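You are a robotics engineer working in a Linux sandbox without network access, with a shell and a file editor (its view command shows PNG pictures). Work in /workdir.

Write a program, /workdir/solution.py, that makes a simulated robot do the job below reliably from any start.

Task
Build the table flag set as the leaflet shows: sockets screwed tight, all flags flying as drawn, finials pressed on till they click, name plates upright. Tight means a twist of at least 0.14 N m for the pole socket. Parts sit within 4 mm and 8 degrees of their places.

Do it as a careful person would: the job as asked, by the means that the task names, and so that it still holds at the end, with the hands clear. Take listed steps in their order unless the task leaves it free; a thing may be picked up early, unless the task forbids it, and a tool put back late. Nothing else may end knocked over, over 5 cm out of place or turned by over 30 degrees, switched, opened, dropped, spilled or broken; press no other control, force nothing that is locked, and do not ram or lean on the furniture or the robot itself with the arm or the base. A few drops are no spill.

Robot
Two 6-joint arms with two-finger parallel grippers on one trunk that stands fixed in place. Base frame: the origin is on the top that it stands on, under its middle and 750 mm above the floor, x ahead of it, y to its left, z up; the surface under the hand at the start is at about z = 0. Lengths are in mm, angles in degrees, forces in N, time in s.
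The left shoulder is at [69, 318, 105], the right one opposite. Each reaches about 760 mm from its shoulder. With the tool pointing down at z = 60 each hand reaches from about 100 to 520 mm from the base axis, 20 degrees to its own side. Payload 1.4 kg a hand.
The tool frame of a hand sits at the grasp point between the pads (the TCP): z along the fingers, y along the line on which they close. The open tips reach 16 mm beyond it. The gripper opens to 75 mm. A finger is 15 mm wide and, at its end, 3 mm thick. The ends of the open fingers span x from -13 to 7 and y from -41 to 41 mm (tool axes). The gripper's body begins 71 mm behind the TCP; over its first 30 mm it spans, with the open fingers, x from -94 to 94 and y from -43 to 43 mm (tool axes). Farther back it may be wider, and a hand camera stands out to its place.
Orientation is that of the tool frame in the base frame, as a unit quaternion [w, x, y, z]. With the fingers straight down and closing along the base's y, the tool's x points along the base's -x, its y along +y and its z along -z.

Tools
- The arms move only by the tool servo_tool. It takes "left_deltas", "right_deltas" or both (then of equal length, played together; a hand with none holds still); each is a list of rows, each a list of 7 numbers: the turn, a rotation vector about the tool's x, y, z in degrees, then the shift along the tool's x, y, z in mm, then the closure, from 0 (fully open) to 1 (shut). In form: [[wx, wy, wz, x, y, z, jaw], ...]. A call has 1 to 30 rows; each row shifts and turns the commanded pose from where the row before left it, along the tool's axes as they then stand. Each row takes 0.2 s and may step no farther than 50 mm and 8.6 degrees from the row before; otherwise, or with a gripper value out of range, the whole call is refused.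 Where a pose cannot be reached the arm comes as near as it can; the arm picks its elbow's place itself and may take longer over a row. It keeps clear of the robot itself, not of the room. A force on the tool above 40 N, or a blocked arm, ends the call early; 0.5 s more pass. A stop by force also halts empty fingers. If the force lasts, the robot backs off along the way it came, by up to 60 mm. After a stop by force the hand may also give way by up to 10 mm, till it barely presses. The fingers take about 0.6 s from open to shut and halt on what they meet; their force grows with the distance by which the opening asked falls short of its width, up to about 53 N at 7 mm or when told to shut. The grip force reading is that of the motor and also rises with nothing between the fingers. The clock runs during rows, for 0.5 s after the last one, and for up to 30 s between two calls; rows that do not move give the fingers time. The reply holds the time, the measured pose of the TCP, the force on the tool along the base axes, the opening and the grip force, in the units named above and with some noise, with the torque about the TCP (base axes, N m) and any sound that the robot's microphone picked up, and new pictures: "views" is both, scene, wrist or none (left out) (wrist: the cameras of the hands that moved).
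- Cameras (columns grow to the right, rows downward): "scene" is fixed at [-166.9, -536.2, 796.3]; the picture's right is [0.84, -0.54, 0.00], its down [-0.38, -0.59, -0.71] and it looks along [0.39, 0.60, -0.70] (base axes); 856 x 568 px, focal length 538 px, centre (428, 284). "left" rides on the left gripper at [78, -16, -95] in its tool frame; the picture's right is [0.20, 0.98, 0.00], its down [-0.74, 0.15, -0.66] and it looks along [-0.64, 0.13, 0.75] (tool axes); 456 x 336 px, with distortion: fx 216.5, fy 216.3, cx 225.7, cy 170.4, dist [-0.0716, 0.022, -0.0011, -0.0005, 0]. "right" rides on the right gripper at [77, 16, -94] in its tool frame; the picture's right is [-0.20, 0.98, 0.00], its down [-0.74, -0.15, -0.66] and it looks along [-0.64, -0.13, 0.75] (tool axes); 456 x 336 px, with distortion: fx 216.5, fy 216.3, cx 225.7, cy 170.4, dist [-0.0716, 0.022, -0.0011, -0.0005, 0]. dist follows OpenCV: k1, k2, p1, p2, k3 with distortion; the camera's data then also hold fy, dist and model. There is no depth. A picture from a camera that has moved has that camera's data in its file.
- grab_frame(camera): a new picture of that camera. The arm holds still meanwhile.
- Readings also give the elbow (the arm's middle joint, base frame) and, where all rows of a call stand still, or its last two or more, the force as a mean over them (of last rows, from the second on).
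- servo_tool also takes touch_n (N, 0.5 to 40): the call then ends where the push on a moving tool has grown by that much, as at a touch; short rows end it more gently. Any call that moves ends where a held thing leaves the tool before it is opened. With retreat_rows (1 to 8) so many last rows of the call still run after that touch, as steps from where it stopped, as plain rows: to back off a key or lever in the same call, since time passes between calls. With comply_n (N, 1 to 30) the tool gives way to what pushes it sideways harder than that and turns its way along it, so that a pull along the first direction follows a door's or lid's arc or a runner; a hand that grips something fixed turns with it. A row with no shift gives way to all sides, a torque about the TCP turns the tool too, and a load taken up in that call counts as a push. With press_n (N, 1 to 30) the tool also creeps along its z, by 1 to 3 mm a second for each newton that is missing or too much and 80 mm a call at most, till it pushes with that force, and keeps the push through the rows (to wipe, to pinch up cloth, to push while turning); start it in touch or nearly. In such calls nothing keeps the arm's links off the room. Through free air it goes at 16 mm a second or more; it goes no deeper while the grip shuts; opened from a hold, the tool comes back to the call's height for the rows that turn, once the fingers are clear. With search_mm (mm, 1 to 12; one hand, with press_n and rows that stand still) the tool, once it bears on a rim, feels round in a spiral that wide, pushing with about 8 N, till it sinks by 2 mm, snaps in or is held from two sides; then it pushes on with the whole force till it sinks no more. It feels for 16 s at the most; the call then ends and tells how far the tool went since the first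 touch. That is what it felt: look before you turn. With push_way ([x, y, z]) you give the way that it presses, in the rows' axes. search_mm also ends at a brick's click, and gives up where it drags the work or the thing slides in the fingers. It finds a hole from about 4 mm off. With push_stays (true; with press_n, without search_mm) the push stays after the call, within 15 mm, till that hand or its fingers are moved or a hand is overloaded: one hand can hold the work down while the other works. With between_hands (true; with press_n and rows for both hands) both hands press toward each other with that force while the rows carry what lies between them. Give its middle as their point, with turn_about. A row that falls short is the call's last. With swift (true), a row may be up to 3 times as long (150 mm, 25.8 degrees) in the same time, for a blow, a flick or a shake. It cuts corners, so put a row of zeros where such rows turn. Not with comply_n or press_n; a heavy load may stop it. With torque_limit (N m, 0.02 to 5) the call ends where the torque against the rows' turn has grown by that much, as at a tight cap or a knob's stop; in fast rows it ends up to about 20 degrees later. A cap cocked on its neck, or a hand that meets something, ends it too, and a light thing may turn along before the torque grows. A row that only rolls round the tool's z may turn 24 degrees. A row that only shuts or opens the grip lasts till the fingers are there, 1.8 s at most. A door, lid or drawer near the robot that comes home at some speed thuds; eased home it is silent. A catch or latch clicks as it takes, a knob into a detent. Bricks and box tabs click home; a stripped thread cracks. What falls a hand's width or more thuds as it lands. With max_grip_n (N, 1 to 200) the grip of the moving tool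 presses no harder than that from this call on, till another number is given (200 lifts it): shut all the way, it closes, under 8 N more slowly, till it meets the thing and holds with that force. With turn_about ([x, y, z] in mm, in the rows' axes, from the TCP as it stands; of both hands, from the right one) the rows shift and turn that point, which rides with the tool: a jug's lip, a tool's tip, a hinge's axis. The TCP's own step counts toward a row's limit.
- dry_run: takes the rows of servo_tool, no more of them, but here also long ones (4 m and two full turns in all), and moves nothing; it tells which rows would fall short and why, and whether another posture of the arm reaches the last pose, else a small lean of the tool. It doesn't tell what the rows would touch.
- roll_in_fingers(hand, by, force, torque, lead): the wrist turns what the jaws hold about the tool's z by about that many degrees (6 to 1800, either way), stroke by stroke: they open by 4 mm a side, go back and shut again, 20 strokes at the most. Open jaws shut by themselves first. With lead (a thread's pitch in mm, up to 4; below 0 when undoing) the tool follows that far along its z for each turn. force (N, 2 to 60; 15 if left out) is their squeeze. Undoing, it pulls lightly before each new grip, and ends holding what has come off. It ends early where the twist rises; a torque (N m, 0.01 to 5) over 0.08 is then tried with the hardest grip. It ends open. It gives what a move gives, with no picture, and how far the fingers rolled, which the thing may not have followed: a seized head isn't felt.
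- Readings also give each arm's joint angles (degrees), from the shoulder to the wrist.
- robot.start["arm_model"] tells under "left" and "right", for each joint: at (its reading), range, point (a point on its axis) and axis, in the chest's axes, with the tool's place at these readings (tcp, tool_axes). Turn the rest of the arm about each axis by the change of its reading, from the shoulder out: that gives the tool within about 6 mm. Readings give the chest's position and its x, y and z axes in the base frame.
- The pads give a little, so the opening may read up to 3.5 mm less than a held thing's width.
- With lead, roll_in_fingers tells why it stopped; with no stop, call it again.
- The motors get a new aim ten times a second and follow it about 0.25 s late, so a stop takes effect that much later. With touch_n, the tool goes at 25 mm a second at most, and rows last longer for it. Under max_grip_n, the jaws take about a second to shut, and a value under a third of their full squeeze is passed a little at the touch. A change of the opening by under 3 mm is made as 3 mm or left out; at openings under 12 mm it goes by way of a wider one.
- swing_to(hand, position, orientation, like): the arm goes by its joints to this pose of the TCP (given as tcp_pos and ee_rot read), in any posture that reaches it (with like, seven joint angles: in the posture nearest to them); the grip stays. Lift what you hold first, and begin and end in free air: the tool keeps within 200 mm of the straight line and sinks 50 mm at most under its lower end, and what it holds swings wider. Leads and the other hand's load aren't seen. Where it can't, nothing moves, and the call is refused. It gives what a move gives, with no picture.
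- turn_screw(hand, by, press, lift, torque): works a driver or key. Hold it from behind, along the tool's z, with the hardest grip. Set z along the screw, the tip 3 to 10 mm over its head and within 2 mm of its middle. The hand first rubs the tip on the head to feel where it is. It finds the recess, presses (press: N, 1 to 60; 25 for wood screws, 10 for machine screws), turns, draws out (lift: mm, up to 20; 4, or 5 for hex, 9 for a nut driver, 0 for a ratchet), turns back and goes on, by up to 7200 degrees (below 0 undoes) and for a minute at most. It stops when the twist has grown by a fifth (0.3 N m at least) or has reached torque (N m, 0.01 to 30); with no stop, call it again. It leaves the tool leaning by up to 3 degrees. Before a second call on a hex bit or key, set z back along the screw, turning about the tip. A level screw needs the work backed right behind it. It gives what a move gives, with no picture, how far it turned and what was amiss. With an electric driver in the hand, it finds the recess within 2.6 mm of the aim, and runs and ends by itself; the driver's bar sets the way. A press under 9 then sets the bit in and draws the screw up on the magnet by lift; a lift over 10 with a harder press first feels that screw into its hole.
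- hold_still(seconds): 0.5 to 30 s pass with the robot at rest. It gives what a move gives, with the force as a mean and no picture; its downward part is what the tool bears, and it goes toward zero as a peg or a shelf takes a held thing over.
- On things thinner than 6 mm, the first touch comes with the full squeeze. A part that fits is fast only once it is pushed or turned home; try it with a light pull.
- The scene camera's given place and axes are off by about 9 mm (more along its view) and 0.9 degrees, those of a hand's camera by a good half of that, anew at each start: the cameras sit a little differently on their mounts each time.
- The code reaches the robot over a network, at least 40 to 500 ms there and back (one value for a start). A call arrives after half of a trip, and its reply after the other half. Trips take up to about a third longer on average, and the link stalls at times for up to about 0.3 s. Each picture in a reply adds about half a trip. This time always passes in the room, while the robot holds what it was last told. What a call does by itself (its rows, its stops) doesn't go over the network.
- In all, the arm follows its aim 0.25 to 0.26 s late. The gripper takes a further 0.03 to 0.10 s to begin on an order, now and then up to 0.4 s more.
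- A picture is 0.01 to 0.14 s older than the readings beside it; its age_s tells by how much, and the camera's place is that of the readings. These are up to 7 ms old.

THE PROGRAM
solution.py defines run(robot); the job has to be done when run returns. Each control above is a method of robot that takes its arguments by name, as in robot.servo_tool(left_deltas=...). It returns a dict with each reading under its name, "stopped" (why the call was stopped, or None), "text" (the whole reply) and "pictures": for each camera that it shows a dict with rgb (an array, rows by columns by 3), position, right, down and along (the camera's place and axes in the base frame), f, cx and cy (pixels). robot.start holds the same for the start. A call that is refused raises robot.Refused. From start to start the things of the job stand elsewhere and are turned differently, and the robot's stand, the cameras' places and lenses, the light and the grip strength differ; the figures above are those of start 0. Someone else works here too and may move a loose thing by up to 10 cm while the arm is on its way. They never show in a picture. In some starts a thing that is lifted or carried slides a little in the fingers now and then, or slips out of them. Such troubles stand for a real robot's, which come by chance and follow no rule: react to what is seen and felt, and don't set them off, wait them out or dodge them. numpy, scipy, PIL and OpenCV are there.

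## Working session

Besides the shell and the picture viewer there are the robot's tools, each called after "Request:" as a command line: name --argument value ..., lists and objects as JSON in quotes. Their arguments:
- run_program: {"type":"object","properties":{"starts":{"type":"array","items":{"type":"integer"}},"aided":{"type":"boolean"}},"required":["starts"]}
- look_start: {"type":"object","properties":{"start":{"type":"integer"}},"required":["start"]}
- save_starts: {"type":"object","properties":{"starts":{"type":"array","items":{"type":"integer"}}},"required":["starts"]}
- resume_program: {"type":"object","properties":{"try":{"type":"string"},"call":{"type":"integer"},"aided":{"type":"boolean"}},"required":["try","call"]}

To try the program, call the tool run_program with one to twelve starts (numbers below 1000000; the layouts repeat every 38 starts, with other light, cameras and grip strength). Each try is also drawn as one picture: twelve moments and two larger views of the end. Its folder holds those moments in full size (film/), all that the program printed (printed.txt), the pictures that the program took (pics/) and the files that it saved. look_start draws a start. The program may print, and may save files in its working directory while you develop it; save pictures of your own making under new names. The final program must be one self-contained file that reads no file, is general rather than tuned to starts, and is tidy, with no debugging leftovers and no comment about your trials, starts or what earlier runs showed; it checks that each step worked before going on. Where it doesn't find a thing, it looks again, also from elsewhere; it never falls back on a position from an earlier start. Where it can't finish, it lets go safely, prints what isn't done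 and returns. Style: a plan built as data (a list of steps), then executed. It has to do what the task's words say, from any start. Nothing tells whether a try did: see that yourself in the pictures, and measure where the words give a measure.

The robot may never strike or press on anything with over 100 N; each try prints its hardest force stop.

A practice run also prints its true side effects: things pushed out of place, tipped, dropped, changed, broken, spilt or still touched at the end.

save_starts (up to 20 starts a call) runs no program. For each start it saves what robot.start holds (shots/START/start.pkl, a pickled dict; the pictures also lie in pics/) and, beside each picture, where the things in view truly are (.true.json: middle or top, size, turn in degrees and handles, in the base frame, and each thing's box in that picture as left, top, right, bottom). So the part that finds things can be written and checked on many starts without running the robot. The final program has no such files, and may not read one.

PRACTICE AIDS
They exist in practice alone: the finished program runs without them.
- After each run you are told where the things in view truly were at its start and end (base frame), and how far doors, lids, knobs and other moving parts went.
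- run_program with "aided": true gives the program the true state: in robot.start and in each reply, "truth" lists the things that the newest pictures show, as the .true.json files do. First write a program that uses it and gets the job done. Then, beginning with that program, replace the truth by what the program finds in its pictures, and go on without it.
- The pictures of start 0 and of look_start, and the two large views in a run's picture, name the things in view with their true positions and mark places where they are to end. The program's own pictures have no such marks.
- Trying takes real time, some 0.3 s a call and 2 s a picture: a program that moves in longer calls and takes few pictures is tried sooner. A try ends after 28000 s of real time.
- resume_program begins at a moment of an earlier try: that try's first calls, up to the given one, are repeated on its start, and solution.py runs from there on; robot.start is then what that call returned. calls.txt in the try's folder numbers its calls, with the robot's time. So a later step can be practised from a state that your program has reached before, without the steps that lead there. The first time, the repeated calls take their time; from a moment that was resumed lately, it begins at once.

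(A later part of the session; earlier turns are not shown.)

Request:
run_program --starts '[0]'

```text
start 0: the program ran to its end; ended at 136 s after 84 calls; force stops 0; side effects: none; picture: runs/008_start0/film.png
truly, at the start (base frame, mm): flag set base middle [219.0, 100.0, 17.0], turned -174.0 degrees; flag pole middle [238.0, 465.0, 87.0], turned -90.0 degrees; chinese table flag middle [247.0, -346.0, 4.0], turned -171.0 degrees; flag pole middle [298.0, 465.0, 87.0], turned -90.0 degrees; office flag middle [239.0, -163.0, 12.0], turned -144.0 degrees; flag pole middle [358.0, 465.0, 87.0], turned -90.0 degrees; german table flag middle [376.0, -219.0, 12.0], turned 120.0 degrees; china name plate middle [298.0, -285.0, 25.0], turned 0.0 degrees; germany name plate middle [298.0, -250.0, 25.0], turned 0.0 degrees; pole socket middle [187.0, 399.0, 17.0], turned -153.0 degrees; finial middle [383.0, 323.0, 16.0], turned 55.0 degrees; pole socket middle [174.0, 508.0, 12.0], turned -162.0 degrees; finial middle [202.0, 450.0, 16.0], turned -22.0 degrees; pole socket middle [191.0, 294.0, 16.0], turned 174.0 degrees; finial middle [256.0, 432.0, 16.0], turned -6.0 degrees; yellow lead middle [453.0, -285.0, 7.0]
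truly, at the end (base frame, mm): flag set base middle [219.0, 100.0, 17.0], turned -174.0 degrees; flag pole middle [238.0, 465.0, 87.0], turned -90.0 degrees; chinese table flag middle [247.0, -346.0, 4.0], turned -171.0 degrees; flag pole middle [298.0, 465.0, 87.0], turned -90.0 degrees; office flag middle [204.0, -155.0, 12.0], turned -134.0 degrees; flag pole middle [358.0, 465.0, 87.0], turned -90.0 degrees; german table flag middle [352.0, -184.0, 12.0], turned 130.0 degrees; china name plate middle [287.0, -263.0, 25.0], turned 10.0 degrees; germany name plate middle [281.0, -228.0, 25.0], turned 10.0 degrees; pole socket middle [187.0, 399.0, 17.0], turned -153.0 degrees; finial middle [383.0, 323.0, 16.0], turned 55.0 degrees; pole socket middle [174.0, 508.0, 12.0], turned -162.0 degrees; finial middle [202.0, 450.0, 16.0], turned -22.0 degrees; pole socket middle [191.0, 294.0, 16.0], turned 174.0 degrees; finial middle [256.0, 432.0, 16.0], turned -6.0 degrees; flag board middle [271.0, -174.0, 21.0], turned -80.0 degrees
left to [188. 630. 150.] err [-0.2  0.3  3.1] [ 0.7 -0.5 -0. ] F [-3.0, -6.2, -3.8] w 74.9 t 1.1
[ 50.01  22.22  98.62  59.16   0.   110.01] 7.994993947949766
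[49.98 22.65 98.01 59.34  0.   79.98] 28.66203010554213
[50.11 23.05 97.45 59.5   0.   50.11] 28.495523525914507
[50.28 23.23 97.18 59.59  0.   30.28] 28.41497959088631
[50.54 23.35 97.02 59.63  0.    5.54] 28.366834939643034
[ 50.81  23.3   97.08  59.61  -0.   -19.19] 28.385473996322943
[ 51.    23.16  97.29  59.55  -0.   -39.  ] 28.446403282049012
[ 51.14  22.94  97.6   59.46  -0.   -58.86] 28.540122697223595
[ 51.23  22.6   98.09  59.31  -0.   -83.77] 28.68509911269154
[ 45.04   8.98 115.25  33.55 -20.69 -40.85] 54.450127666765624
[ 39.55   4.02 135.39  -7.22 -41.89 -31.19] 39.60598614420144
[ 51.99  -0.35 133.43   2.14   4.94   4.96] 41.574989118806656
[ 50.01  22.22  98.62  59.16   0.   110.01] 7.994993947949766
[49.98 22.65 98.01 59.34  0.   79.98] 28.66203010554213
[50.11 23.05 97.45 59.5   0.   50.11] 28.495523525914507
[50.28 23.23 97.18 59.59  0.   30.28] 28.41497959088631
[50.54 23.35 97.02 59.63  0.    5.54] 28.366834939643034
[ 50.81  23.3   97.08  59.61  -0.   -19.19] 28.385473996322943
[ 51.    23.16  97.29  59.55  -0.   -39.  ] 28.446403282049012
[ 51.14  22.94  97.6   59.46  -0.   -58.86] 28.540122697223595
[ 51.23  22.6   98.09  59.31  -0.   -83.77] 28.68509911269154
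[ 45.04   8.98 115.25  33.55 -20.69 -40.85] 54.450127666765624
[ 39.55   4.02 135.39  -7.22 -41.89 -31.19] 39.60598614420144
[ 51.99  -0.35 133.43   2.14   4.94   4.96] 41.574989118806656
[50.11 23.05 97.45 59.5   0.   50.11] 28.495523525914507
[ 51.    23.16  97.29  59.55  -0.   -39.  ] 28.446403282049012
1 0.0 0.0
0.9 8.0 8.0
0.8 15.0 15.0
0.6 30.1 30.1
0.4 45.1 45.1
0.2 60.2 60.2
0 74.9 74.9
```

```bash
cd /workdir; cat > cal0.py <<'E'
from fit import *
import pickle
for run in sys.argv[1:]:
    V,ci,pi,ob=pickle.load(open(f'v/tr_{run}.pkl','rb')); free,X0,e0,S=pickle.load(open(f'v/free_{run}.pkl','rb'))
    good=e0<1.2; cnt=np.bincount(pi[good],minlength=pi.max()+1); good&=cnt[pi]>=3; u,pi2=np.unique(pi[good],return_inverse=True)
    groups=['off','camp','camr','flex','dir','basep','baser']
    f,sig,un=model(V,groups); x,X,e,H,S=ba(f,np.zeros(len(sig)),sig,ci[good],pi2,ob[good],X=X0[u].copy(),sched=(20,10,5,5,3,2,1,1,1,1))
    o=un(x)
    for h in SIDE: o[h]['mp'],o[h]['mR']=f.D[h][3:]; print(h,*[f'{g}={o[h][g]}' for g in groups+['mp']])
    pickle.dump(o,open(f'v/cal_{run}.pkl','wb'))
E
python3 cal0.py 004_start0 004_start16
cat > dv.py <<'E'
from fit import *
import cv2
K=np.array([[216.5,0,225.7],[0,216.3,170.4],[0,0,1]]); D=np.array([-0.0716,0.022,-0.0011,-0.0005,0])
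def true_tool(cal,h,r):
    a=cal[h]; q=ik(h,np.array(r[h+'_tcp_pos']),qmat(r[h+'_ee_rot']))[None]
    _,_,p,R=chain(h,q+a['off']+a['flex']*torque(h,q)); B=rmat(np.r_[a['baser'],0]); o=np.array([60,300*SIDE[h],0])
    return B@(p[0]-o)+o+a['basep'],B@R[0]
def views(run,cal):
    out=[]
    for name,k,r in pickle.load(open(f'runs/{run}/log.pkl','rb')):
        if 'left_tcp_pos' in r: last=r
        if name=='grab_frame' and k['camera']!='scene':
            h=k['camera']; T={s:true_tool(cal,s,last) for s in SIDE}; a=cal[h]; p,R=T[h]
            out.append(dict(h=h,rgb=r['pictures'][h]['rgb'],T=T,w={s:last[s+'_gripper_width'] for s in SIDE},P=p+R@(a['mp']+a['camp']),R=R@rmat(a['camr'])@a['mR']))
    return out
def proj(v,X):
    Y=(X-v['P'])@v['R']; n=Y[...,:2]/Y[...,2:]; r2=(n*n).sum(-1,keepdims=True); x,y=n[...,:1],n[...,1:]
    d=n*(1+D[0]*r2+D[1]*r2*r2)+np.concatenate([2*D[2]*x*y+D[3]*(r2+2*x*x),D[2]*(r2+2*y*y)+2*D[3]*x*y],-1)
    return d*[216.5,216.3]+[225.7,170.4]
def ortho(v,o,ex,ey,xs,ys,s=4):
    a,b=np.meshgrid(np.arange(*xs,1/s),np.arange(*ys,1/s)); uv=proj(v,o+a[...,None]*ex+b[...,None]*ey).astype(np.float32)
    return cv2.remap(np.ascontiguousarray(v['rgb'][...,::-1]),uv[...,0],uv[...,1],cv2.INTER_CUBIC)
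def grid(im,xs,ys,s,step=20):
    for x in range(int(np.ceil(xs[0]/step))*step,xs[1],step):
        u=int((x-xs[0])*s); im[::4,u]=(0,255,255); cv2.putText(im,str(x),(u+1,10),0,.35,(0,255,0),1)
    for y in range(int(np.ceil(ys[0]/step))*step,ys[1],step):
        u=int((y-ys[0])*s); im[u,::4]=(0,255,255); cv2.putText(im,str(y),(1,u-2),0,.35,(0,255,0),1)
    return im
E
python3 - <<'E'
from dv import *
from mont import mont
cal=pickle.load(open('v/cal_004_start0.pkl','rb')); V=[v for v in views('008_start0',cal) if v['h']=='left']
ims=[]
for i in (3,7,11,15,19,21):
    im=cv2.rotate(V[i]['rgb'][...,::-1],cv2.ROTATE_180); im=(255*(im/255)**.6).astype(np.uint8); ims.append(cv2.resize(im[60:300,120:340],None,fx=2.4,fy=2.4,interpolation=cv2.INTER_CUBIC))
cv2.imwrite('v/a.png',mont(ims,3))
import glob
cv2.imwrite('v/b.png',mont([cv2.resize(cv2.imread(f),None,fx=.5,fy=.5) for f in sorted(glob.glob('runs/008_start0/film/*'))[:6]],3))
E
```

```text
left off=[-0.38 -0.02 -0.55 -2.31 -1.14 -0.64] camp=[-5.85  1.42  1.9 ] camr=[ 0.13 -0.02 -0.06] flex=[0.   0.07 0.24 0.2  1.31 0.72] dir=[-0.13 -0.05 -0.02 -0.03 -0.02 -0.01] basep=[-0.07 -0.68  0.38] baser=[-0.22  0.01] mp=[ 77.22 -16.47 -94.83]
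right off=[ 0.27  0.21  0.18 -1.73  1.1  -0.95] camp=[10.05  2.61 -8.35] camr=[ 0.07 -0.01 -0.1 ] flex=[ 0.    0.08  0.05  0.26  1.26 -0.33] dir=[-0.16 -0.07 -0.01 -0.01 -0.07 -0.03] basep=[ 0.02  0.68 -0.37] baser=[ 0.12 -0.03] mp=[ 77.19  15.86 -94.44]
left off=[-0.73  0.22 -0.63  3.48 -0.61  2.37] camp=[-1.6  -0.27  6.66] camr=[-0.14 -0.05  0.16] flex=[ 0.    0.09  0.12 -0.01  1.21  0.2 ] dir=[-0.15 -0.09 -0.02 -0.05 -0.03 -0.04] basep=[-0.36 -2.21 -0.49] baser=[-0.38  0.16] mp=[ 77.59 -16.02 -94.13]
right off=[-0.85  0.7  -0.18  4.48 -0.6  -1.37] camp=[-2.73 -1.95  5.49] camr=[-0.41 -0.13 -0.03] flex=[ 0.    0.06  0.13  0.2   0.99 -0.29] dir=[-0.14 -0.03 -0.02 -0.02 -0.04 -0.03] basep=[0.32 2.21 0.51] baser=[ 0.53 -0.18] mp=[ 77.75  16.25 -95.05]
```

View /workdir/v/a.png

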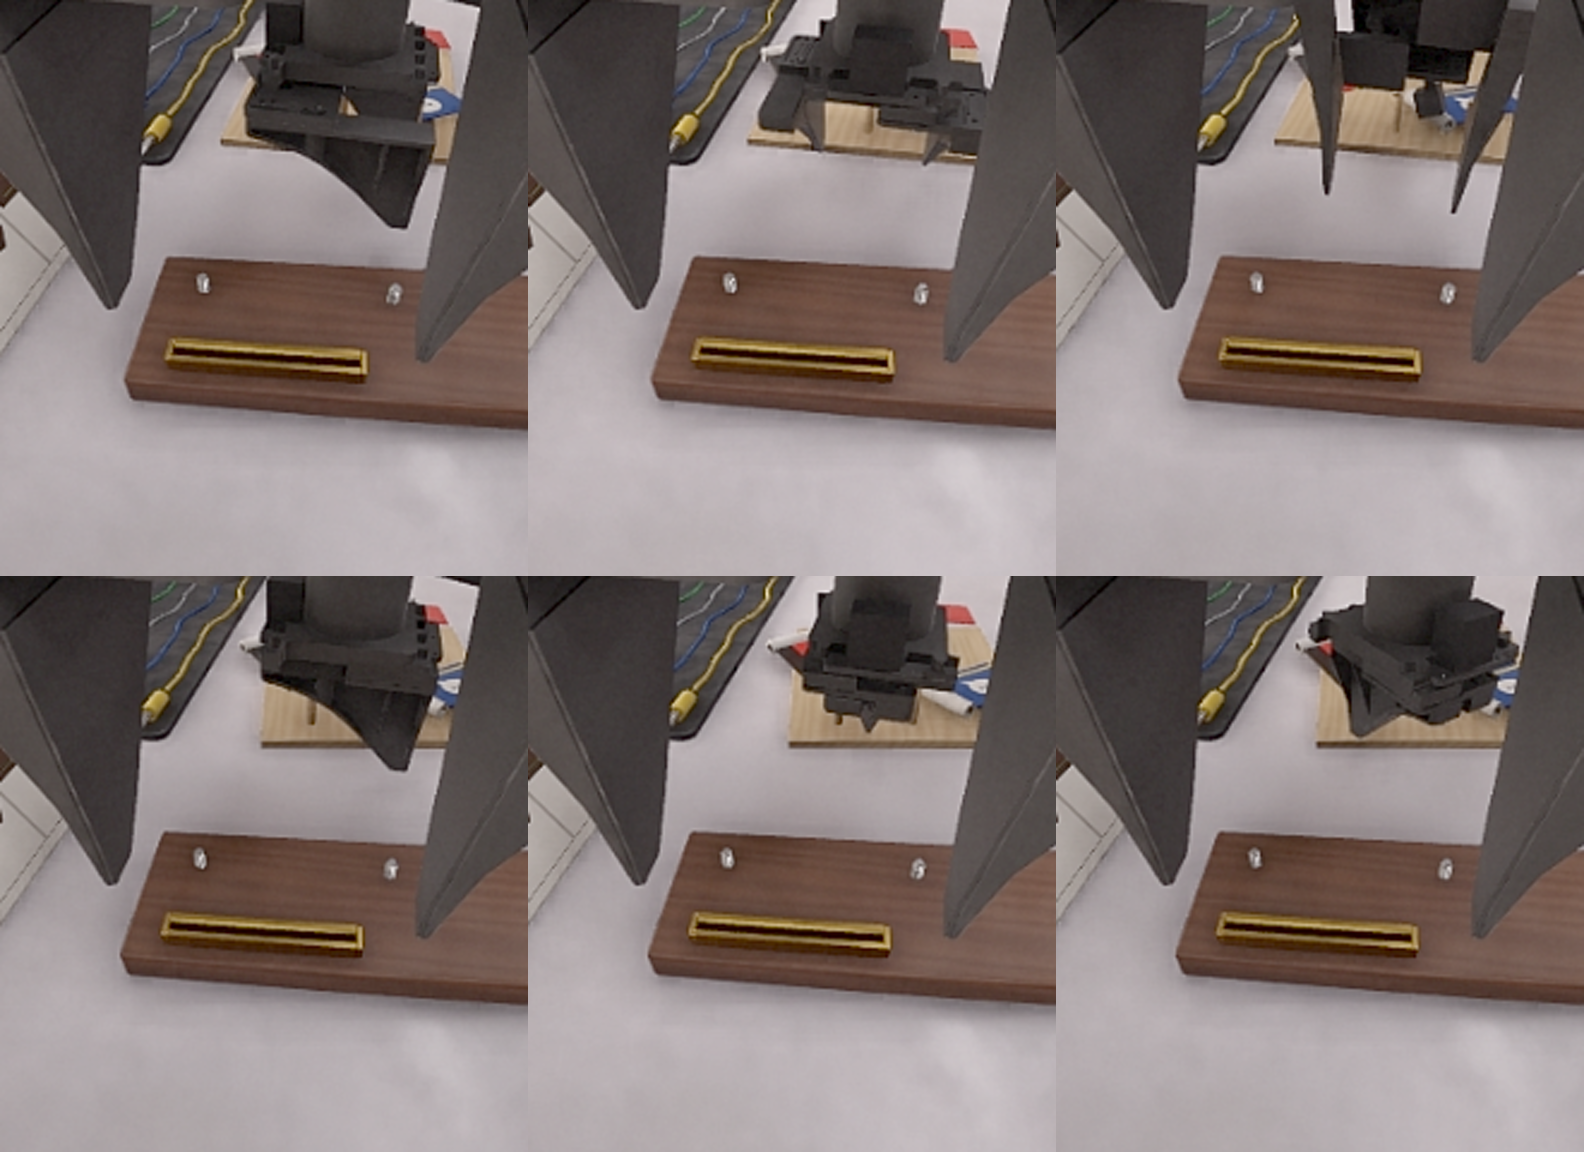

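```bash
cd /workdir; cat > e5.py <<'E'
def run(robot):
    x=X(robot)
    try:
        x.move('left',[188,630,150],x.cmd['left'][1])
        q=ik('left',*x.cmd['left']); q[1:4]=[-10,85,40]; jmove(x,'left',q); q[0]=0; jmove(x,'left',q)
        q=ik('right',*x.cmd['right']); q[1:4]=[-10,85,60]; jmove(x,'right',q)
        jmove(x,'left',ik('left',np.array([230,185,170.]),tool(-60,10)),1)
        c=np.array([350,-10,175.])
        for jaw in (0,1):
            x.jaw['right']=jaw
            for roll in (-110,-85,-55,-30,0,30,55,85,110):
                for yaw,tilt in ((45,50),):
                    R0=tool(yaw,tilt); R=R0@rz(roll); p=c+R@[44,0,60]
                    q=ik('right',p,R); print(q,margin(q))
                    if margin(q)<2: continue
                    jmove(x,'right',q,1); x.grab('left')
            for roll in (110,85,55,30,0,-30,-55,-85,-110):
                for yaw,tilt in ((20,10),):
                    R0=tool(yaw,tilt); R=R0@rz(roll+20); p=c+R@[44,0,60]
                    q=ik('right',p,R); print(q,margin(q))
                    if margin(q)<2: continue
                    jmove(x,'right',q,1); x.grab('left')
    finally: x.save()
E
sed -i 's/        c=np.array(\[350/        jmove(x,"left",ik("left",np.array([235,190,235.]),tool(-60,38)),1)\n        c=np.array([350/; s/^        jmove(x,.left.,ik(.left.,np.array(\[230.*$//' e5.py
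python3 -c "
from kin import *
print(ik('left',np.array([235,190,235.]),tool(-60,38)))"
cat kin.py xlib.py e5.py > solution.py
```

```text
[-19.99550217 -29.24412058 104.26628009  74.07900342  23.31441681
  33.47765884]
```

Request:
run_program --starts '[0]'

```text
start 0: the program ran to its end; ended at 133 s after 70 calls; force stops 0; side effects: none; picture: runs/009_start0/film.png
truly, at the start (base frame, mm): flag set base middle [219.0, 100.0, 17.0], turned -174.0 degrees; flag pole middle [238.0, 465.0, 87.0], turned -90.0 degrees; chinese table flag middle [247.0, -346.0, 4.0], turned -171.0 degrees; flag pole middle [298.0, 465.0, 87.0], turned -90.0 degrees; office flag middle [239.0, -163.0, 12.0], turned -144.0 degrees; flag pole middle [358.0, 465.0, 87.0], turned -90.0 degrees; german table flag middle [376.0, -219.0, 12.0], turned 120.0 degrees; china name plate middle [298.0, -285.0, 25.0], turned 0.0 degrees; germany name plate middle [298.0, -250.0, 25.0], turned 0.0 degrees; pole socket middle [187.0, 399.0, 17.0], turned -153.0 degrees; finial middle [383.0, 323.0, 16.0], turned 55.0 degrees; pole socket middle [174.0, 508.0, 12.0], turned -162.0 degrees; finial middle [202.0, 450.0, 16.0], turned -22.0 degrees; pole socket middle [191.0, 294.0, 16.0], turned 174.0 degrees; finial middle [256.0, 432.0, 16.0], turned -6.0 degrees; yellow lead middle [453.0, -285.0, 7.0]
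truly, at the end (base frame, mm): flag set base middle [219.0, 100.0, 17.0], turned -174.0 degrees; flag pole middle [238.0, 465.0, 87.0], turned -90.0 degrees; chinese table flag middle [247.0, -346.0, 4.0], turned -171.0 degrees; flag pole middle [298.0, 465.0, 87.0], turned -90.0 degrees; office flag middle [239.0, -163.0, 12.0], turned -144.0 degrees; german table flag middle [376.0, -219.0, 12.0], turned 120.0 degrees; china name plate middle [298.0, -285.0, 25.0], turned 0.0 degrees; germany name plate middle [298.0, -250.0, 25.0], turned 0.0 degrees; pole socket middle [187.0, 399.0, 17.0], turned -153.0 degrees; finial middle [383.0, 323.0, 16.0], turned 55.0 degrees; pole socket middle [174.0, 508.0, 12.0], turned -162.0 degrees; finial middle [202.0, 450.0, 16.0], turned -22.0 degrees; pole socket middle [191.0, 294.0, 16.0], turned 174.0 degrees; finial middle [256.0, 432.0, 16.0], turned -6.0 degrees; yellow plug middle [453.0, -75.0, 12.0], turned 89.0 degrees; blue plug middle [487.0, -105.0, 11.0], turned 2.0 degrees
left to [188. 630. 150.] err [-0.7  0.   1.9] [ 0.3 -0.2  0.1] F [-4.2, -8.9, -5.5] w 74.9 t 1.1
[  45.      2.62  119.11    8.27   -0.   -110.  ] 8.0
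[ 45.     2.62 119.11   8.27  -0.   -85.  ] 33.0
[ 45.     2.62 119.11   8.27  -0.   -55.  ] 55.888009416244955
[ 45.     2.62 119.11   8.27  -0.   -30.  ] 55.88800941624494
[ 45.     2.62 119.11   8.27  -0.     0.  ] 55.888009416244955
[ 45.     2.62 119.11   8.27  -0.    30.  ] 55.88800941624494
[ 45.     2.62 119.11   8.27  -0.    55.  ] 55.88800941624494
[ 45.     2.62 119.11   8.27  -0.    85.  ] 33.0
[ 45.     2.62 119.11   8.27  -0.   110.  ] 8.0
[ 46.14  24.57  77.44  68.99   4.39 155.79] -37.79078922619888
[ 46.14  24.57  77.44  68.99   4.39 130.79] -12.790789226198854
[ 46.14  24.57  77.44  68.99   4.39 100.79] 17.209210773801132
[46.14 24.57 77.44 68.99  4.39 75.79] 19.01089380722486
[46.14 24.57 77.44 68.99  4.39 45.79] 19.01089380722486
[46.14 24.57 77.44 68.99  4.39 15.79] 19.01089380722486
[46.14 24.57 77.44 68.99  4.39 -9.21] 19.01089380722486
[ 46.14  24.57  77.44  68.99   4.39 -39.21] 19.01089380722486
[ 46.14  24.57  77.44  68.99   4.39 -64.21] 19.01089380722486
[  45.      2.62  119.11    8.27   -0.   -110.  ] 8.0
[ 45.     2.62 119.11   8.27  -0.   -85.  ] 33.0
[ 45.     2.62 119.11   8.27  -0.   -55.  ] 55.888009416244955
[ 45.     2.62 119.11   8.27  -0.   -30.  ] 55.88800941624494
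[ 45.     2.62 119.11   8.27  -0.     0.  ] 55.888009416244955
[ 45.     2.62 119.11   8.27  -0.    30.  ] 55.88800941624494
[ 45.     2.62 119.11   8.27  -0.    55.  ] 55.88800941624494
[ 45.     2.62 119.11   8.27  -0.    85.  ] 33.0
[ 45.     2.62 119.11   8.27  -0.   110.  ] 8.0
[ 46.14  24.57  77.44  68.99   4.39 155.79] -37.79078922619888
[ 46.14  24.57  77.44  68.99   4.39 130.79] -12.790789226198854
[ 46.14  24.57  77.44  68.99   4.39 100.79] 17.209210773801132
[46.14 24.57 77.44 68.99  4.39 75.79] 19.01089380722486
[46.14 24.57 77.44 68.99  4.39 45.79] 19.01089380722486
[46.14 24.57 77.44 68.99  4.39 15.79] 19.01089380722486
[46.14 24.57 77.44 68.99  4.39 -9.21] 19.01089380722486
[ 46.14  24.57  77.44  68.99   4.39 -39.21] 19.01089380722486
[ 46.14  24.57  77.44  68.99   4.39 -64.21] 19.01089380722486
```

```bash
cd /workdir; python3 - <<'E'
from dv import *
from mont import mont
import glob
run=sorted(glob.glob('runs/*'))[-1][5:]
cal=pickle.load(open('v/cal_004_start0.pkl','rb')); V=[v for v in views(run,cal) if v['h']=='left']
ims=[]
for i,v in enumerate(V):
    p,R=v['T']['right']; d=R.T@(v['P']-p-R@[-44,0,-60]); print(i,(d/np.linalg.norm(d)).round(2),np.linalg.norm(d).round(),v['w']['right'],end=' | ')
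    im=cv2.rotate(v['rgb'][...,::-1],cv2.ROTATE_180); im=(255*(im/255)**.6).astype(np.uint8); ims.append(cv2.resize(im,None,fx=.55,fy=.55,interpolation=cv2.INTER_AREA))
cv2.imwrite('v/a.png',mont(ims[:18],6))
E
```

```text
0 [-0.77 -0.64  0.  ] 351.0 74.9 | 1 [-0.96 -0.28  0.  ] 349.0 74.9 | 2 [-0.97  0.24  0.  ] 349.0 74.9 | 3 [-0.78  0.63 -0.  ] 349.0 74.9 | 4 [-0.36  0.93 -0.  ] 349.0 74.9 | 5 [ 0.15  0.99 -0.01] 349.0 74.9 | 6 [ 0.56  0.83 -0.01] 350.0 74.9 | 7 [ 0.9   0.44 -0.01] 350.0 74.9 | 8 [ 1.    0.02 -0.01] 350.0 74.9 | 9 [ 0.95  0.11 -0.3 ] 350.0 74.9 | 10 [ 0.81  0.5  -0.3 ] 351.0 74.9 | 11 [ 0.46  0.84 -0.3 ] 351.0 74.9 | 12 [-0.02  0.95 -0.3 ] 351.0 74.9 | 13 [-0.42  0.85 -0.3 ] 351.0 74.9 | 14 [-0.79  0.53 -0.3 ] 350.0 74.9 | 15 [-0.94  0.15 -0.3 ] 350.0 74.9 | 16 [-0.76 -0.65 -0.03] 350.0 0.0 | 17 [-0.96 -0.29 -0.03] 350.0 0.0 | 18 [-0.97  0.23 -0.02] 350.0 0.0 | 19 [-0.78  0.62 -0.02] 350.0 0.0 | 20 [-0.37  0.93 -0.02] 349.0 0.0 | 21 [ 0.15  0.99 -0.02] 349.0 0.0 | 22 [ 0.55  0.83 -0.02] 350.0 0.0 | 23 [ 0.9   0.44 -0.02] 349.0 0.0 | 24 [ 1.    0.02 -0.02] 350.0 0.0 | 25 [ 0.95  0.1  -0.29] 352.0 0.0 | 26 [ 0.82  0.49 -0.3 ] 350.0 0.0 | 27 [ 0.47  0.83 -0.3 ] 350.0 0.0 | 28 [-0.01  0.95 -0.3 ] 351.0 0.0 | 29 [-0.41  0.86 -0.3 ] 351.0 0.0 | 30 [-0.79  0.54 -0.3 ] 351.0 0.0 | 31 [-0.94  0.15 -0.3 ] 350.0 0.0 | 
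```

View /workdir/v/a.png

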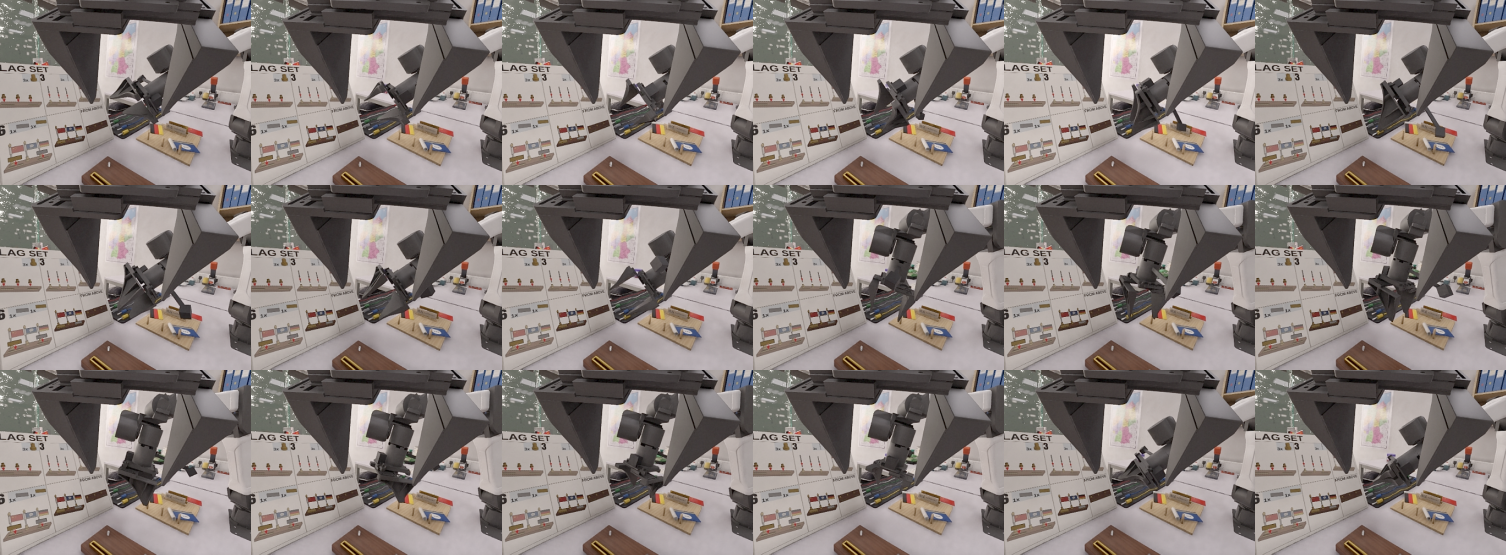

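```bash
cd /workdir; python3 - <<'E'
from dv import *
from mont import mont
cal=pickle.load(open('v/cal_004_start0.pkl','rb')); V=[v for v in views('009_start0',cal) if v['h']=='left']; W=[v for v in views('008_start0',cal) if v['h']=='left']
ims=[]
def g(im): return (255*(im/255)**.55).astype(np.uint8)
for v,kind,off in ((V[12],'side',0),(V[28],'side',0),(W[15],'side',0),(V[9],'front',-10),(V[25],'front',-10),(W[11],'front',-5)):
    p,R=v['T']['right']; d=R.T@(v['P']-p-R@[-44,0,-60]); print((d/np.linalg.norm(d)).round(2),np.linalg.norm(d).round(),v['w']['right'])
    if kind=='side': xs=(-130,110); im=ortho(v,p,R[:,0],R[:,2],xs,(-270,30),2.2)
    else: xs=(-120,120); im=ortho(v,p+off*R[:,0],R[:,1],R[:,2],xs,(-270,30),2.2)
    ims.append(grid(g(im),xs,(-270,30),2.2))
cv2.imwrite('v/a.png',mont(ims,3))
E
```

```text
[-0.02  0.95 -0.3 ] 351.0 74.9
[-0.01  0.95 -0.3 ] 351.0 0.0
[ 0.01  0.9  -0.44] 332.0 0.0
[ 0.95  0.11 -0.3 ] 350.0 74.9
[ 0.95  0.1  -0.29] 352.0 0.0
[-0.8   0.02  0.6 ] 317.0 74.9
```

View /workdir/v/a.png

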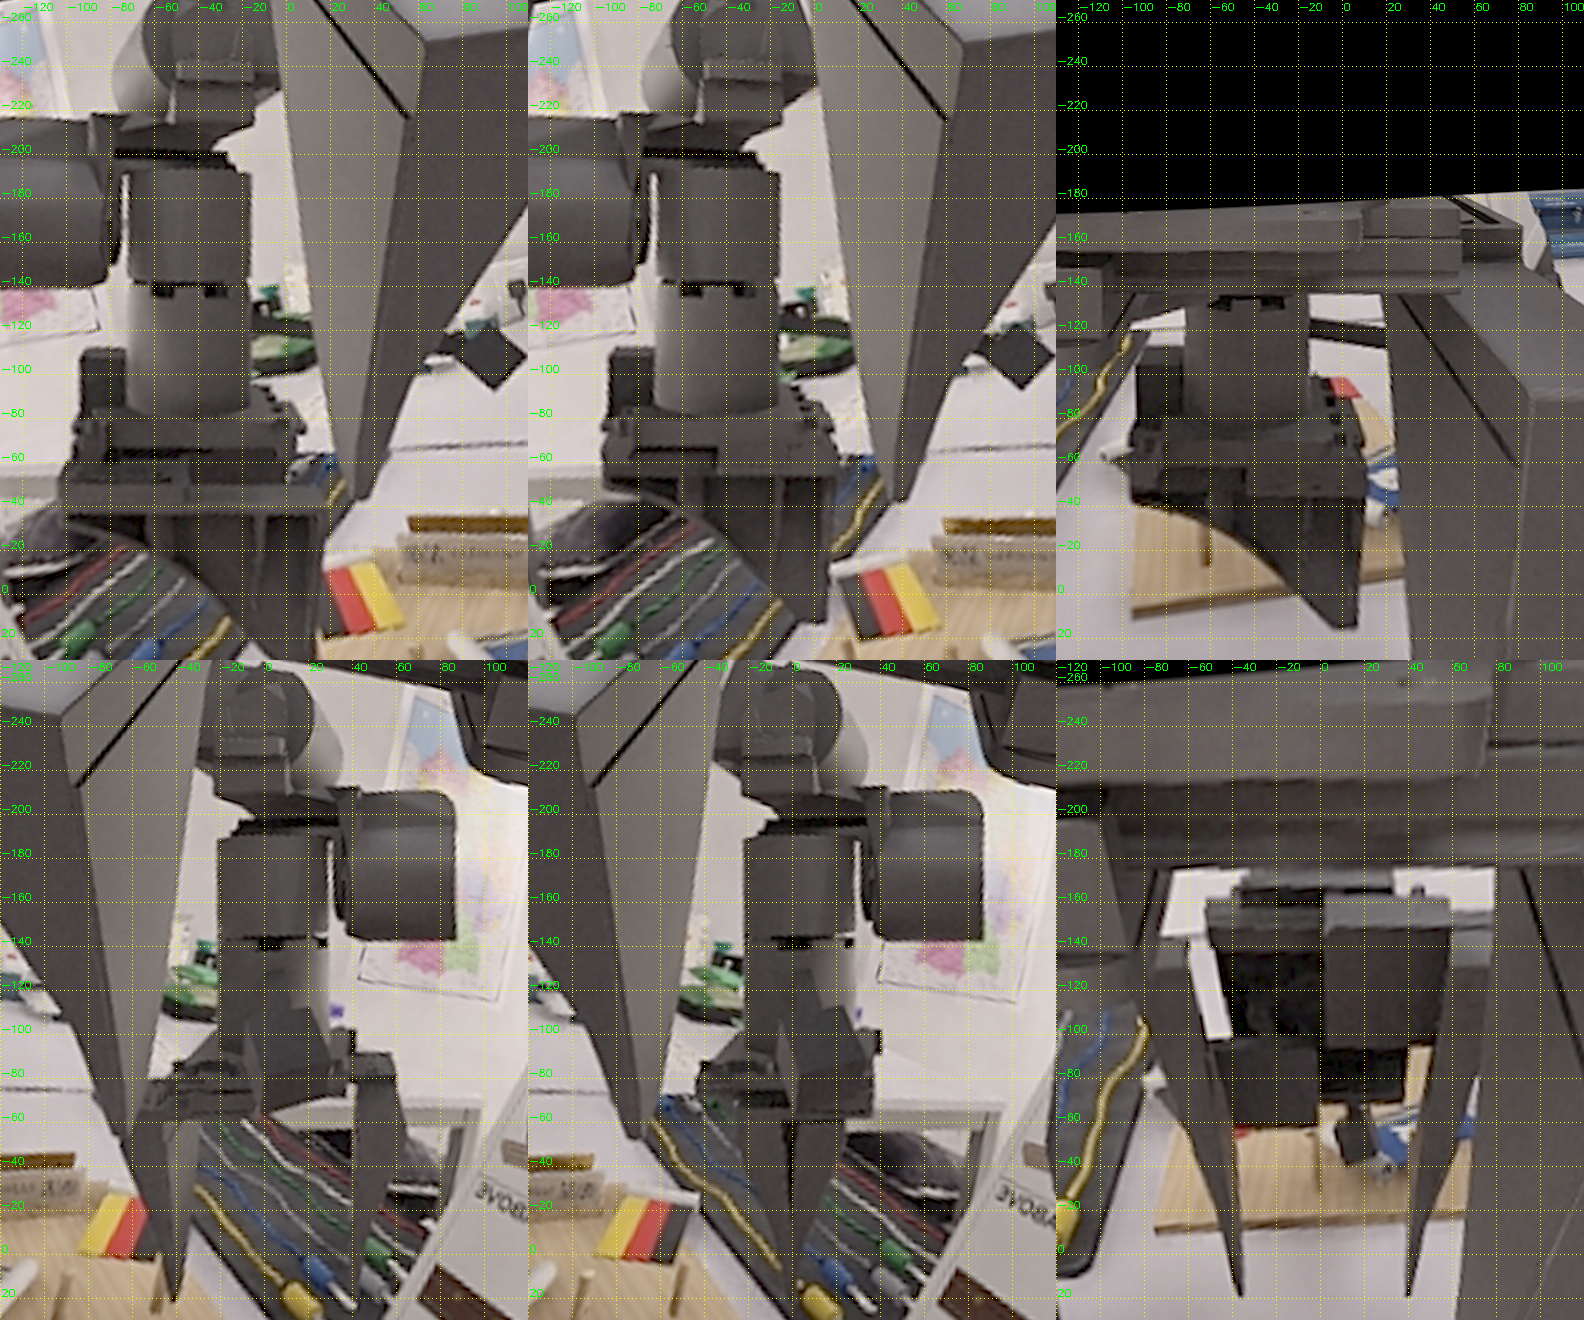

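```bash
cd /workdir
python3 - <<'E'
from dv import *
from mont import mont
cal=pickle.load(open('v/cal_004_start0.pkl','rb')); V=views('003_start0',cal)
def g(im): return (255*(im/255)**.7).astype(np.uint8)
B=rz(-174); o=np.array([219,100,0.])
ims=[]
W=views('008_start0',cal)
for v,z in ((V[5],20),(W[0],20),(V[14],20)):
    xs=(-180,180); ys=(-60,60); ims.append(grid(g(ortho(v,o+[0,0,z],B[:,0],-B[:,1],xs,ys,4)),xs,ys,4))
cv2.imwrite('v/a.png',mont(ims,1))
E
```

```text
(no output)
```

View /workdir/v/a.png

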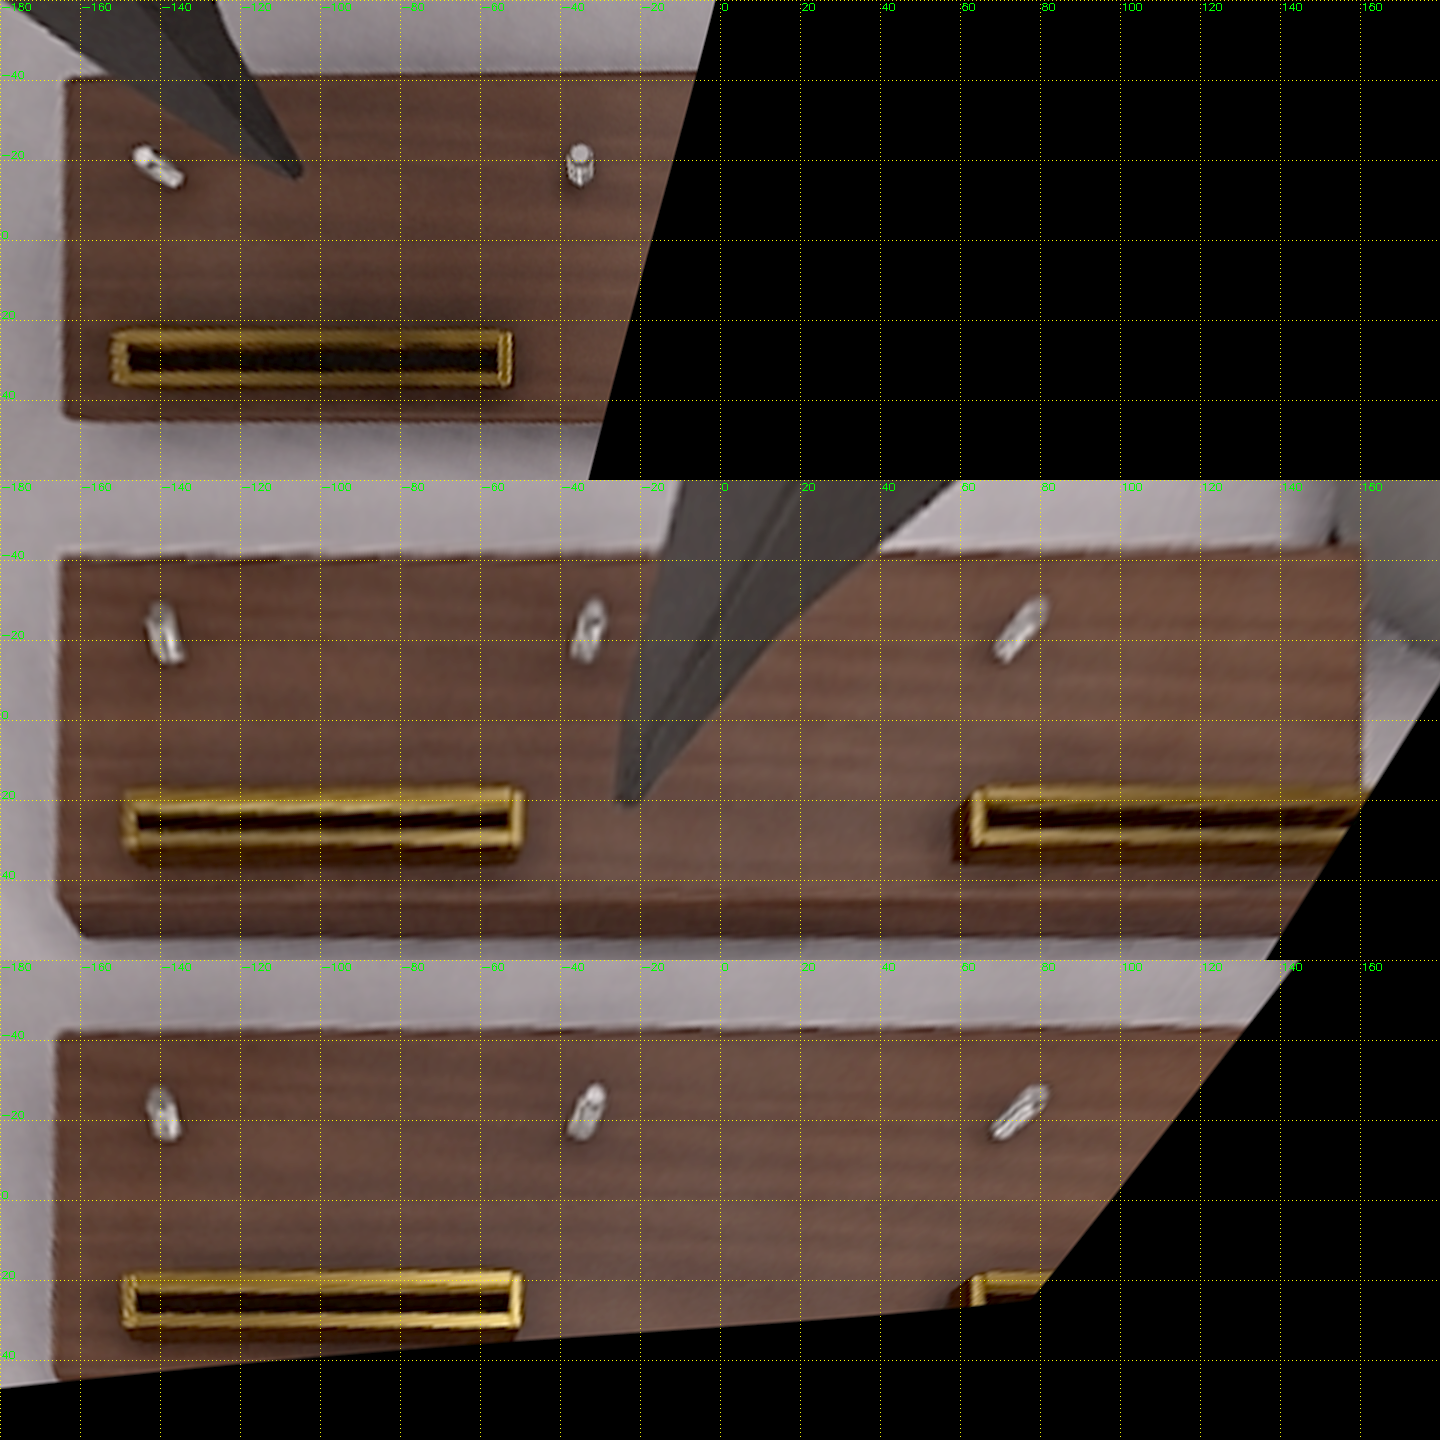

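```bash
cd /workdir; python3 - <<'E'
from dv import *
from mont import mont
ims=[]
for run in ('004_start0','004_start16'):
  cal=pickle.load(open(f'v/cal_{run}.pkl','rb')); V=views(run,cal)
  for h in SIDE:
    W=[v for v in V if v['h']==h]; m=np.median([v['rgb'] for v in W],axis=0).astype(np.uint8); cv2.imwrite(f'v/med_{run}_{h}.png',m[...,::-1])
    v=dict(W[0]); v['rgb']=(255*(m/255)**.5).astype(np.uint8); p,R=v['T'][h]
    for sg in (-1,1):
        xs=(-50,20); ys=(-50,25); ims.append(grid(ortho(v,p+sg*37.45*R[:,1],R[:,0],R[:,2],xs,ys,5),xs,ys,5,10))
cv2.imwrite('v/a.png',mont(ims,4))
m=cv2.imread('v/med_004_start16_left.png'); m=(255*(m/255)**.5).astype(np.uint8)
cv2.imwrite('v/b.png',cv2.resize(m[110:250,30:400],None,fx=4,fy=4,interpolation=cv2.INTER_CUBIC))
E
```

```text
(no output)
```

View /workdir/v/a.png

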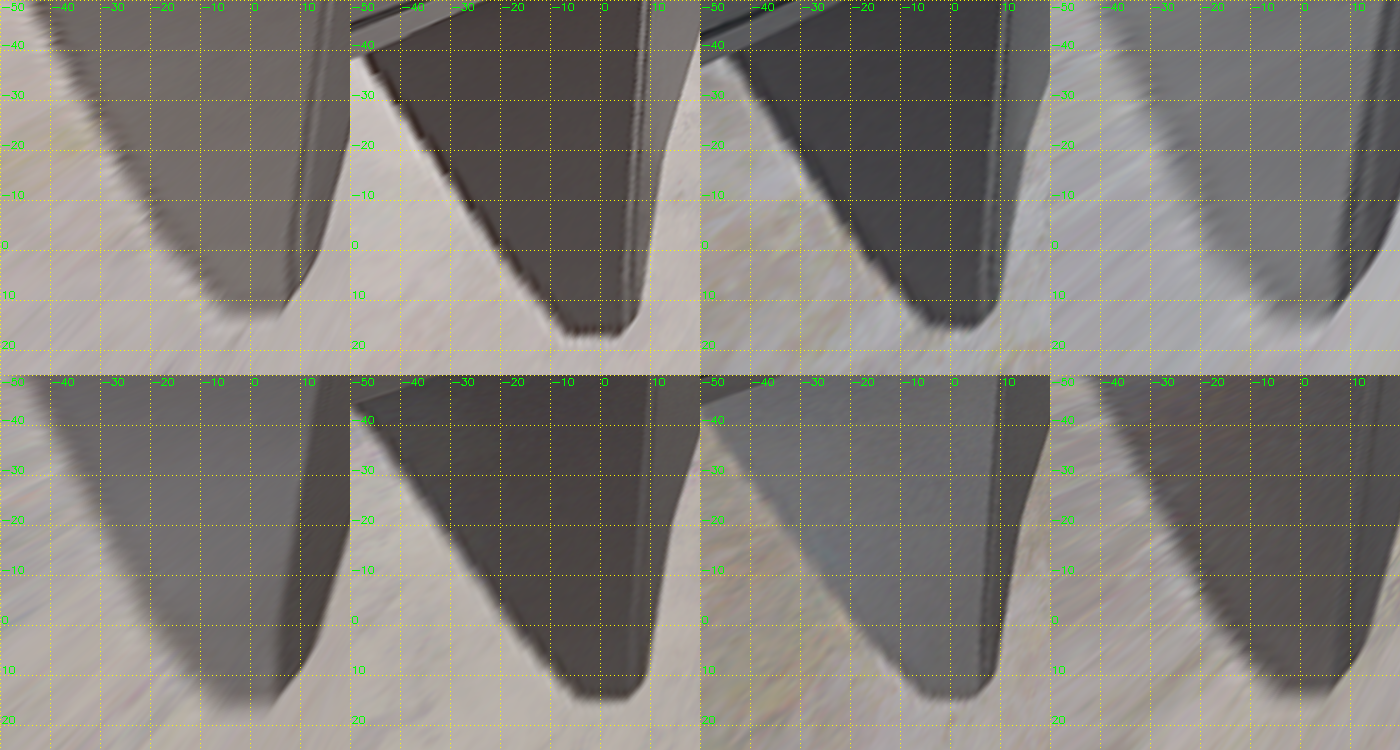

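View /workdir/v/b.png

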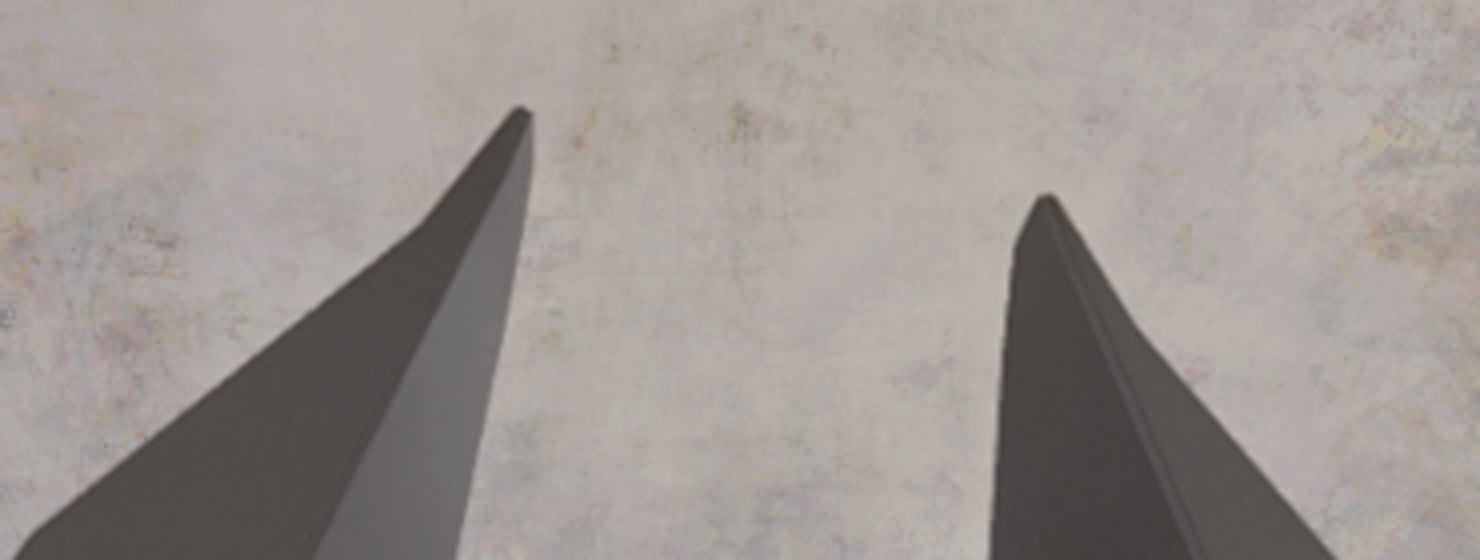

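```bash
cd /workdir; python3 - <<'E'
from dv import *
from mont import mont
cal=pickle.load(open('v/cal_004_start0.pkl','rb')); V=views('003_start0',cal)
def g(im): return (255*(im/255)**.8).astype(np.uint8)
ims=[]
def part(v,c,yaw,tilt,xs=(-25,25),ys=(-25,25),s=8):
    a=np.array([np.sin(np.radians(tilt))*np.cos(np.radians(yaw)),np.sin(np.radians(tilt))*np.sin(np.radians(yaw)),np.cos(np.radians(tilt))])
    c=np.array(c,float); b=np.cross(a,v['P']-c); b/=np.linalg.norm(b); d=(v['P']-c); print(np.linalg.norm(d).round(),(d@a/np.linalg.norm(d)).round(2))
    return grid(g(ortho(v,c,b,-a,xs,ys,s)),xs,ys,s,10)
ims.append(part(V[7],(191,294,16),-6,83))
ims.append(part(V[7],(187,399,17),117,120))
ims.append(part(V[8],(383,323,16),-35,86))
im=V[8]['rgb'][...,::-1]; uv=proj(V[8],np.array([383,323,16.])).astype(int); ims.append(cv2.resize(im[uv[1]-25:uv[1]+25,uv[0]-25:uv[0]+25],None,fx=8,fy=8,interpolation=0))
cv2.imwrite('v/a.png',mont(ims,4))
cv2.imwrite('v/b.png',cv2.rotate(mont([part(V[9],(238,465,0),0,0,(-25,25),(-175,10),7)],1),0))
E
```

```text
120.0 -0.24
172.0 -0.79
137.0 -0.07
295.0 0.61
```

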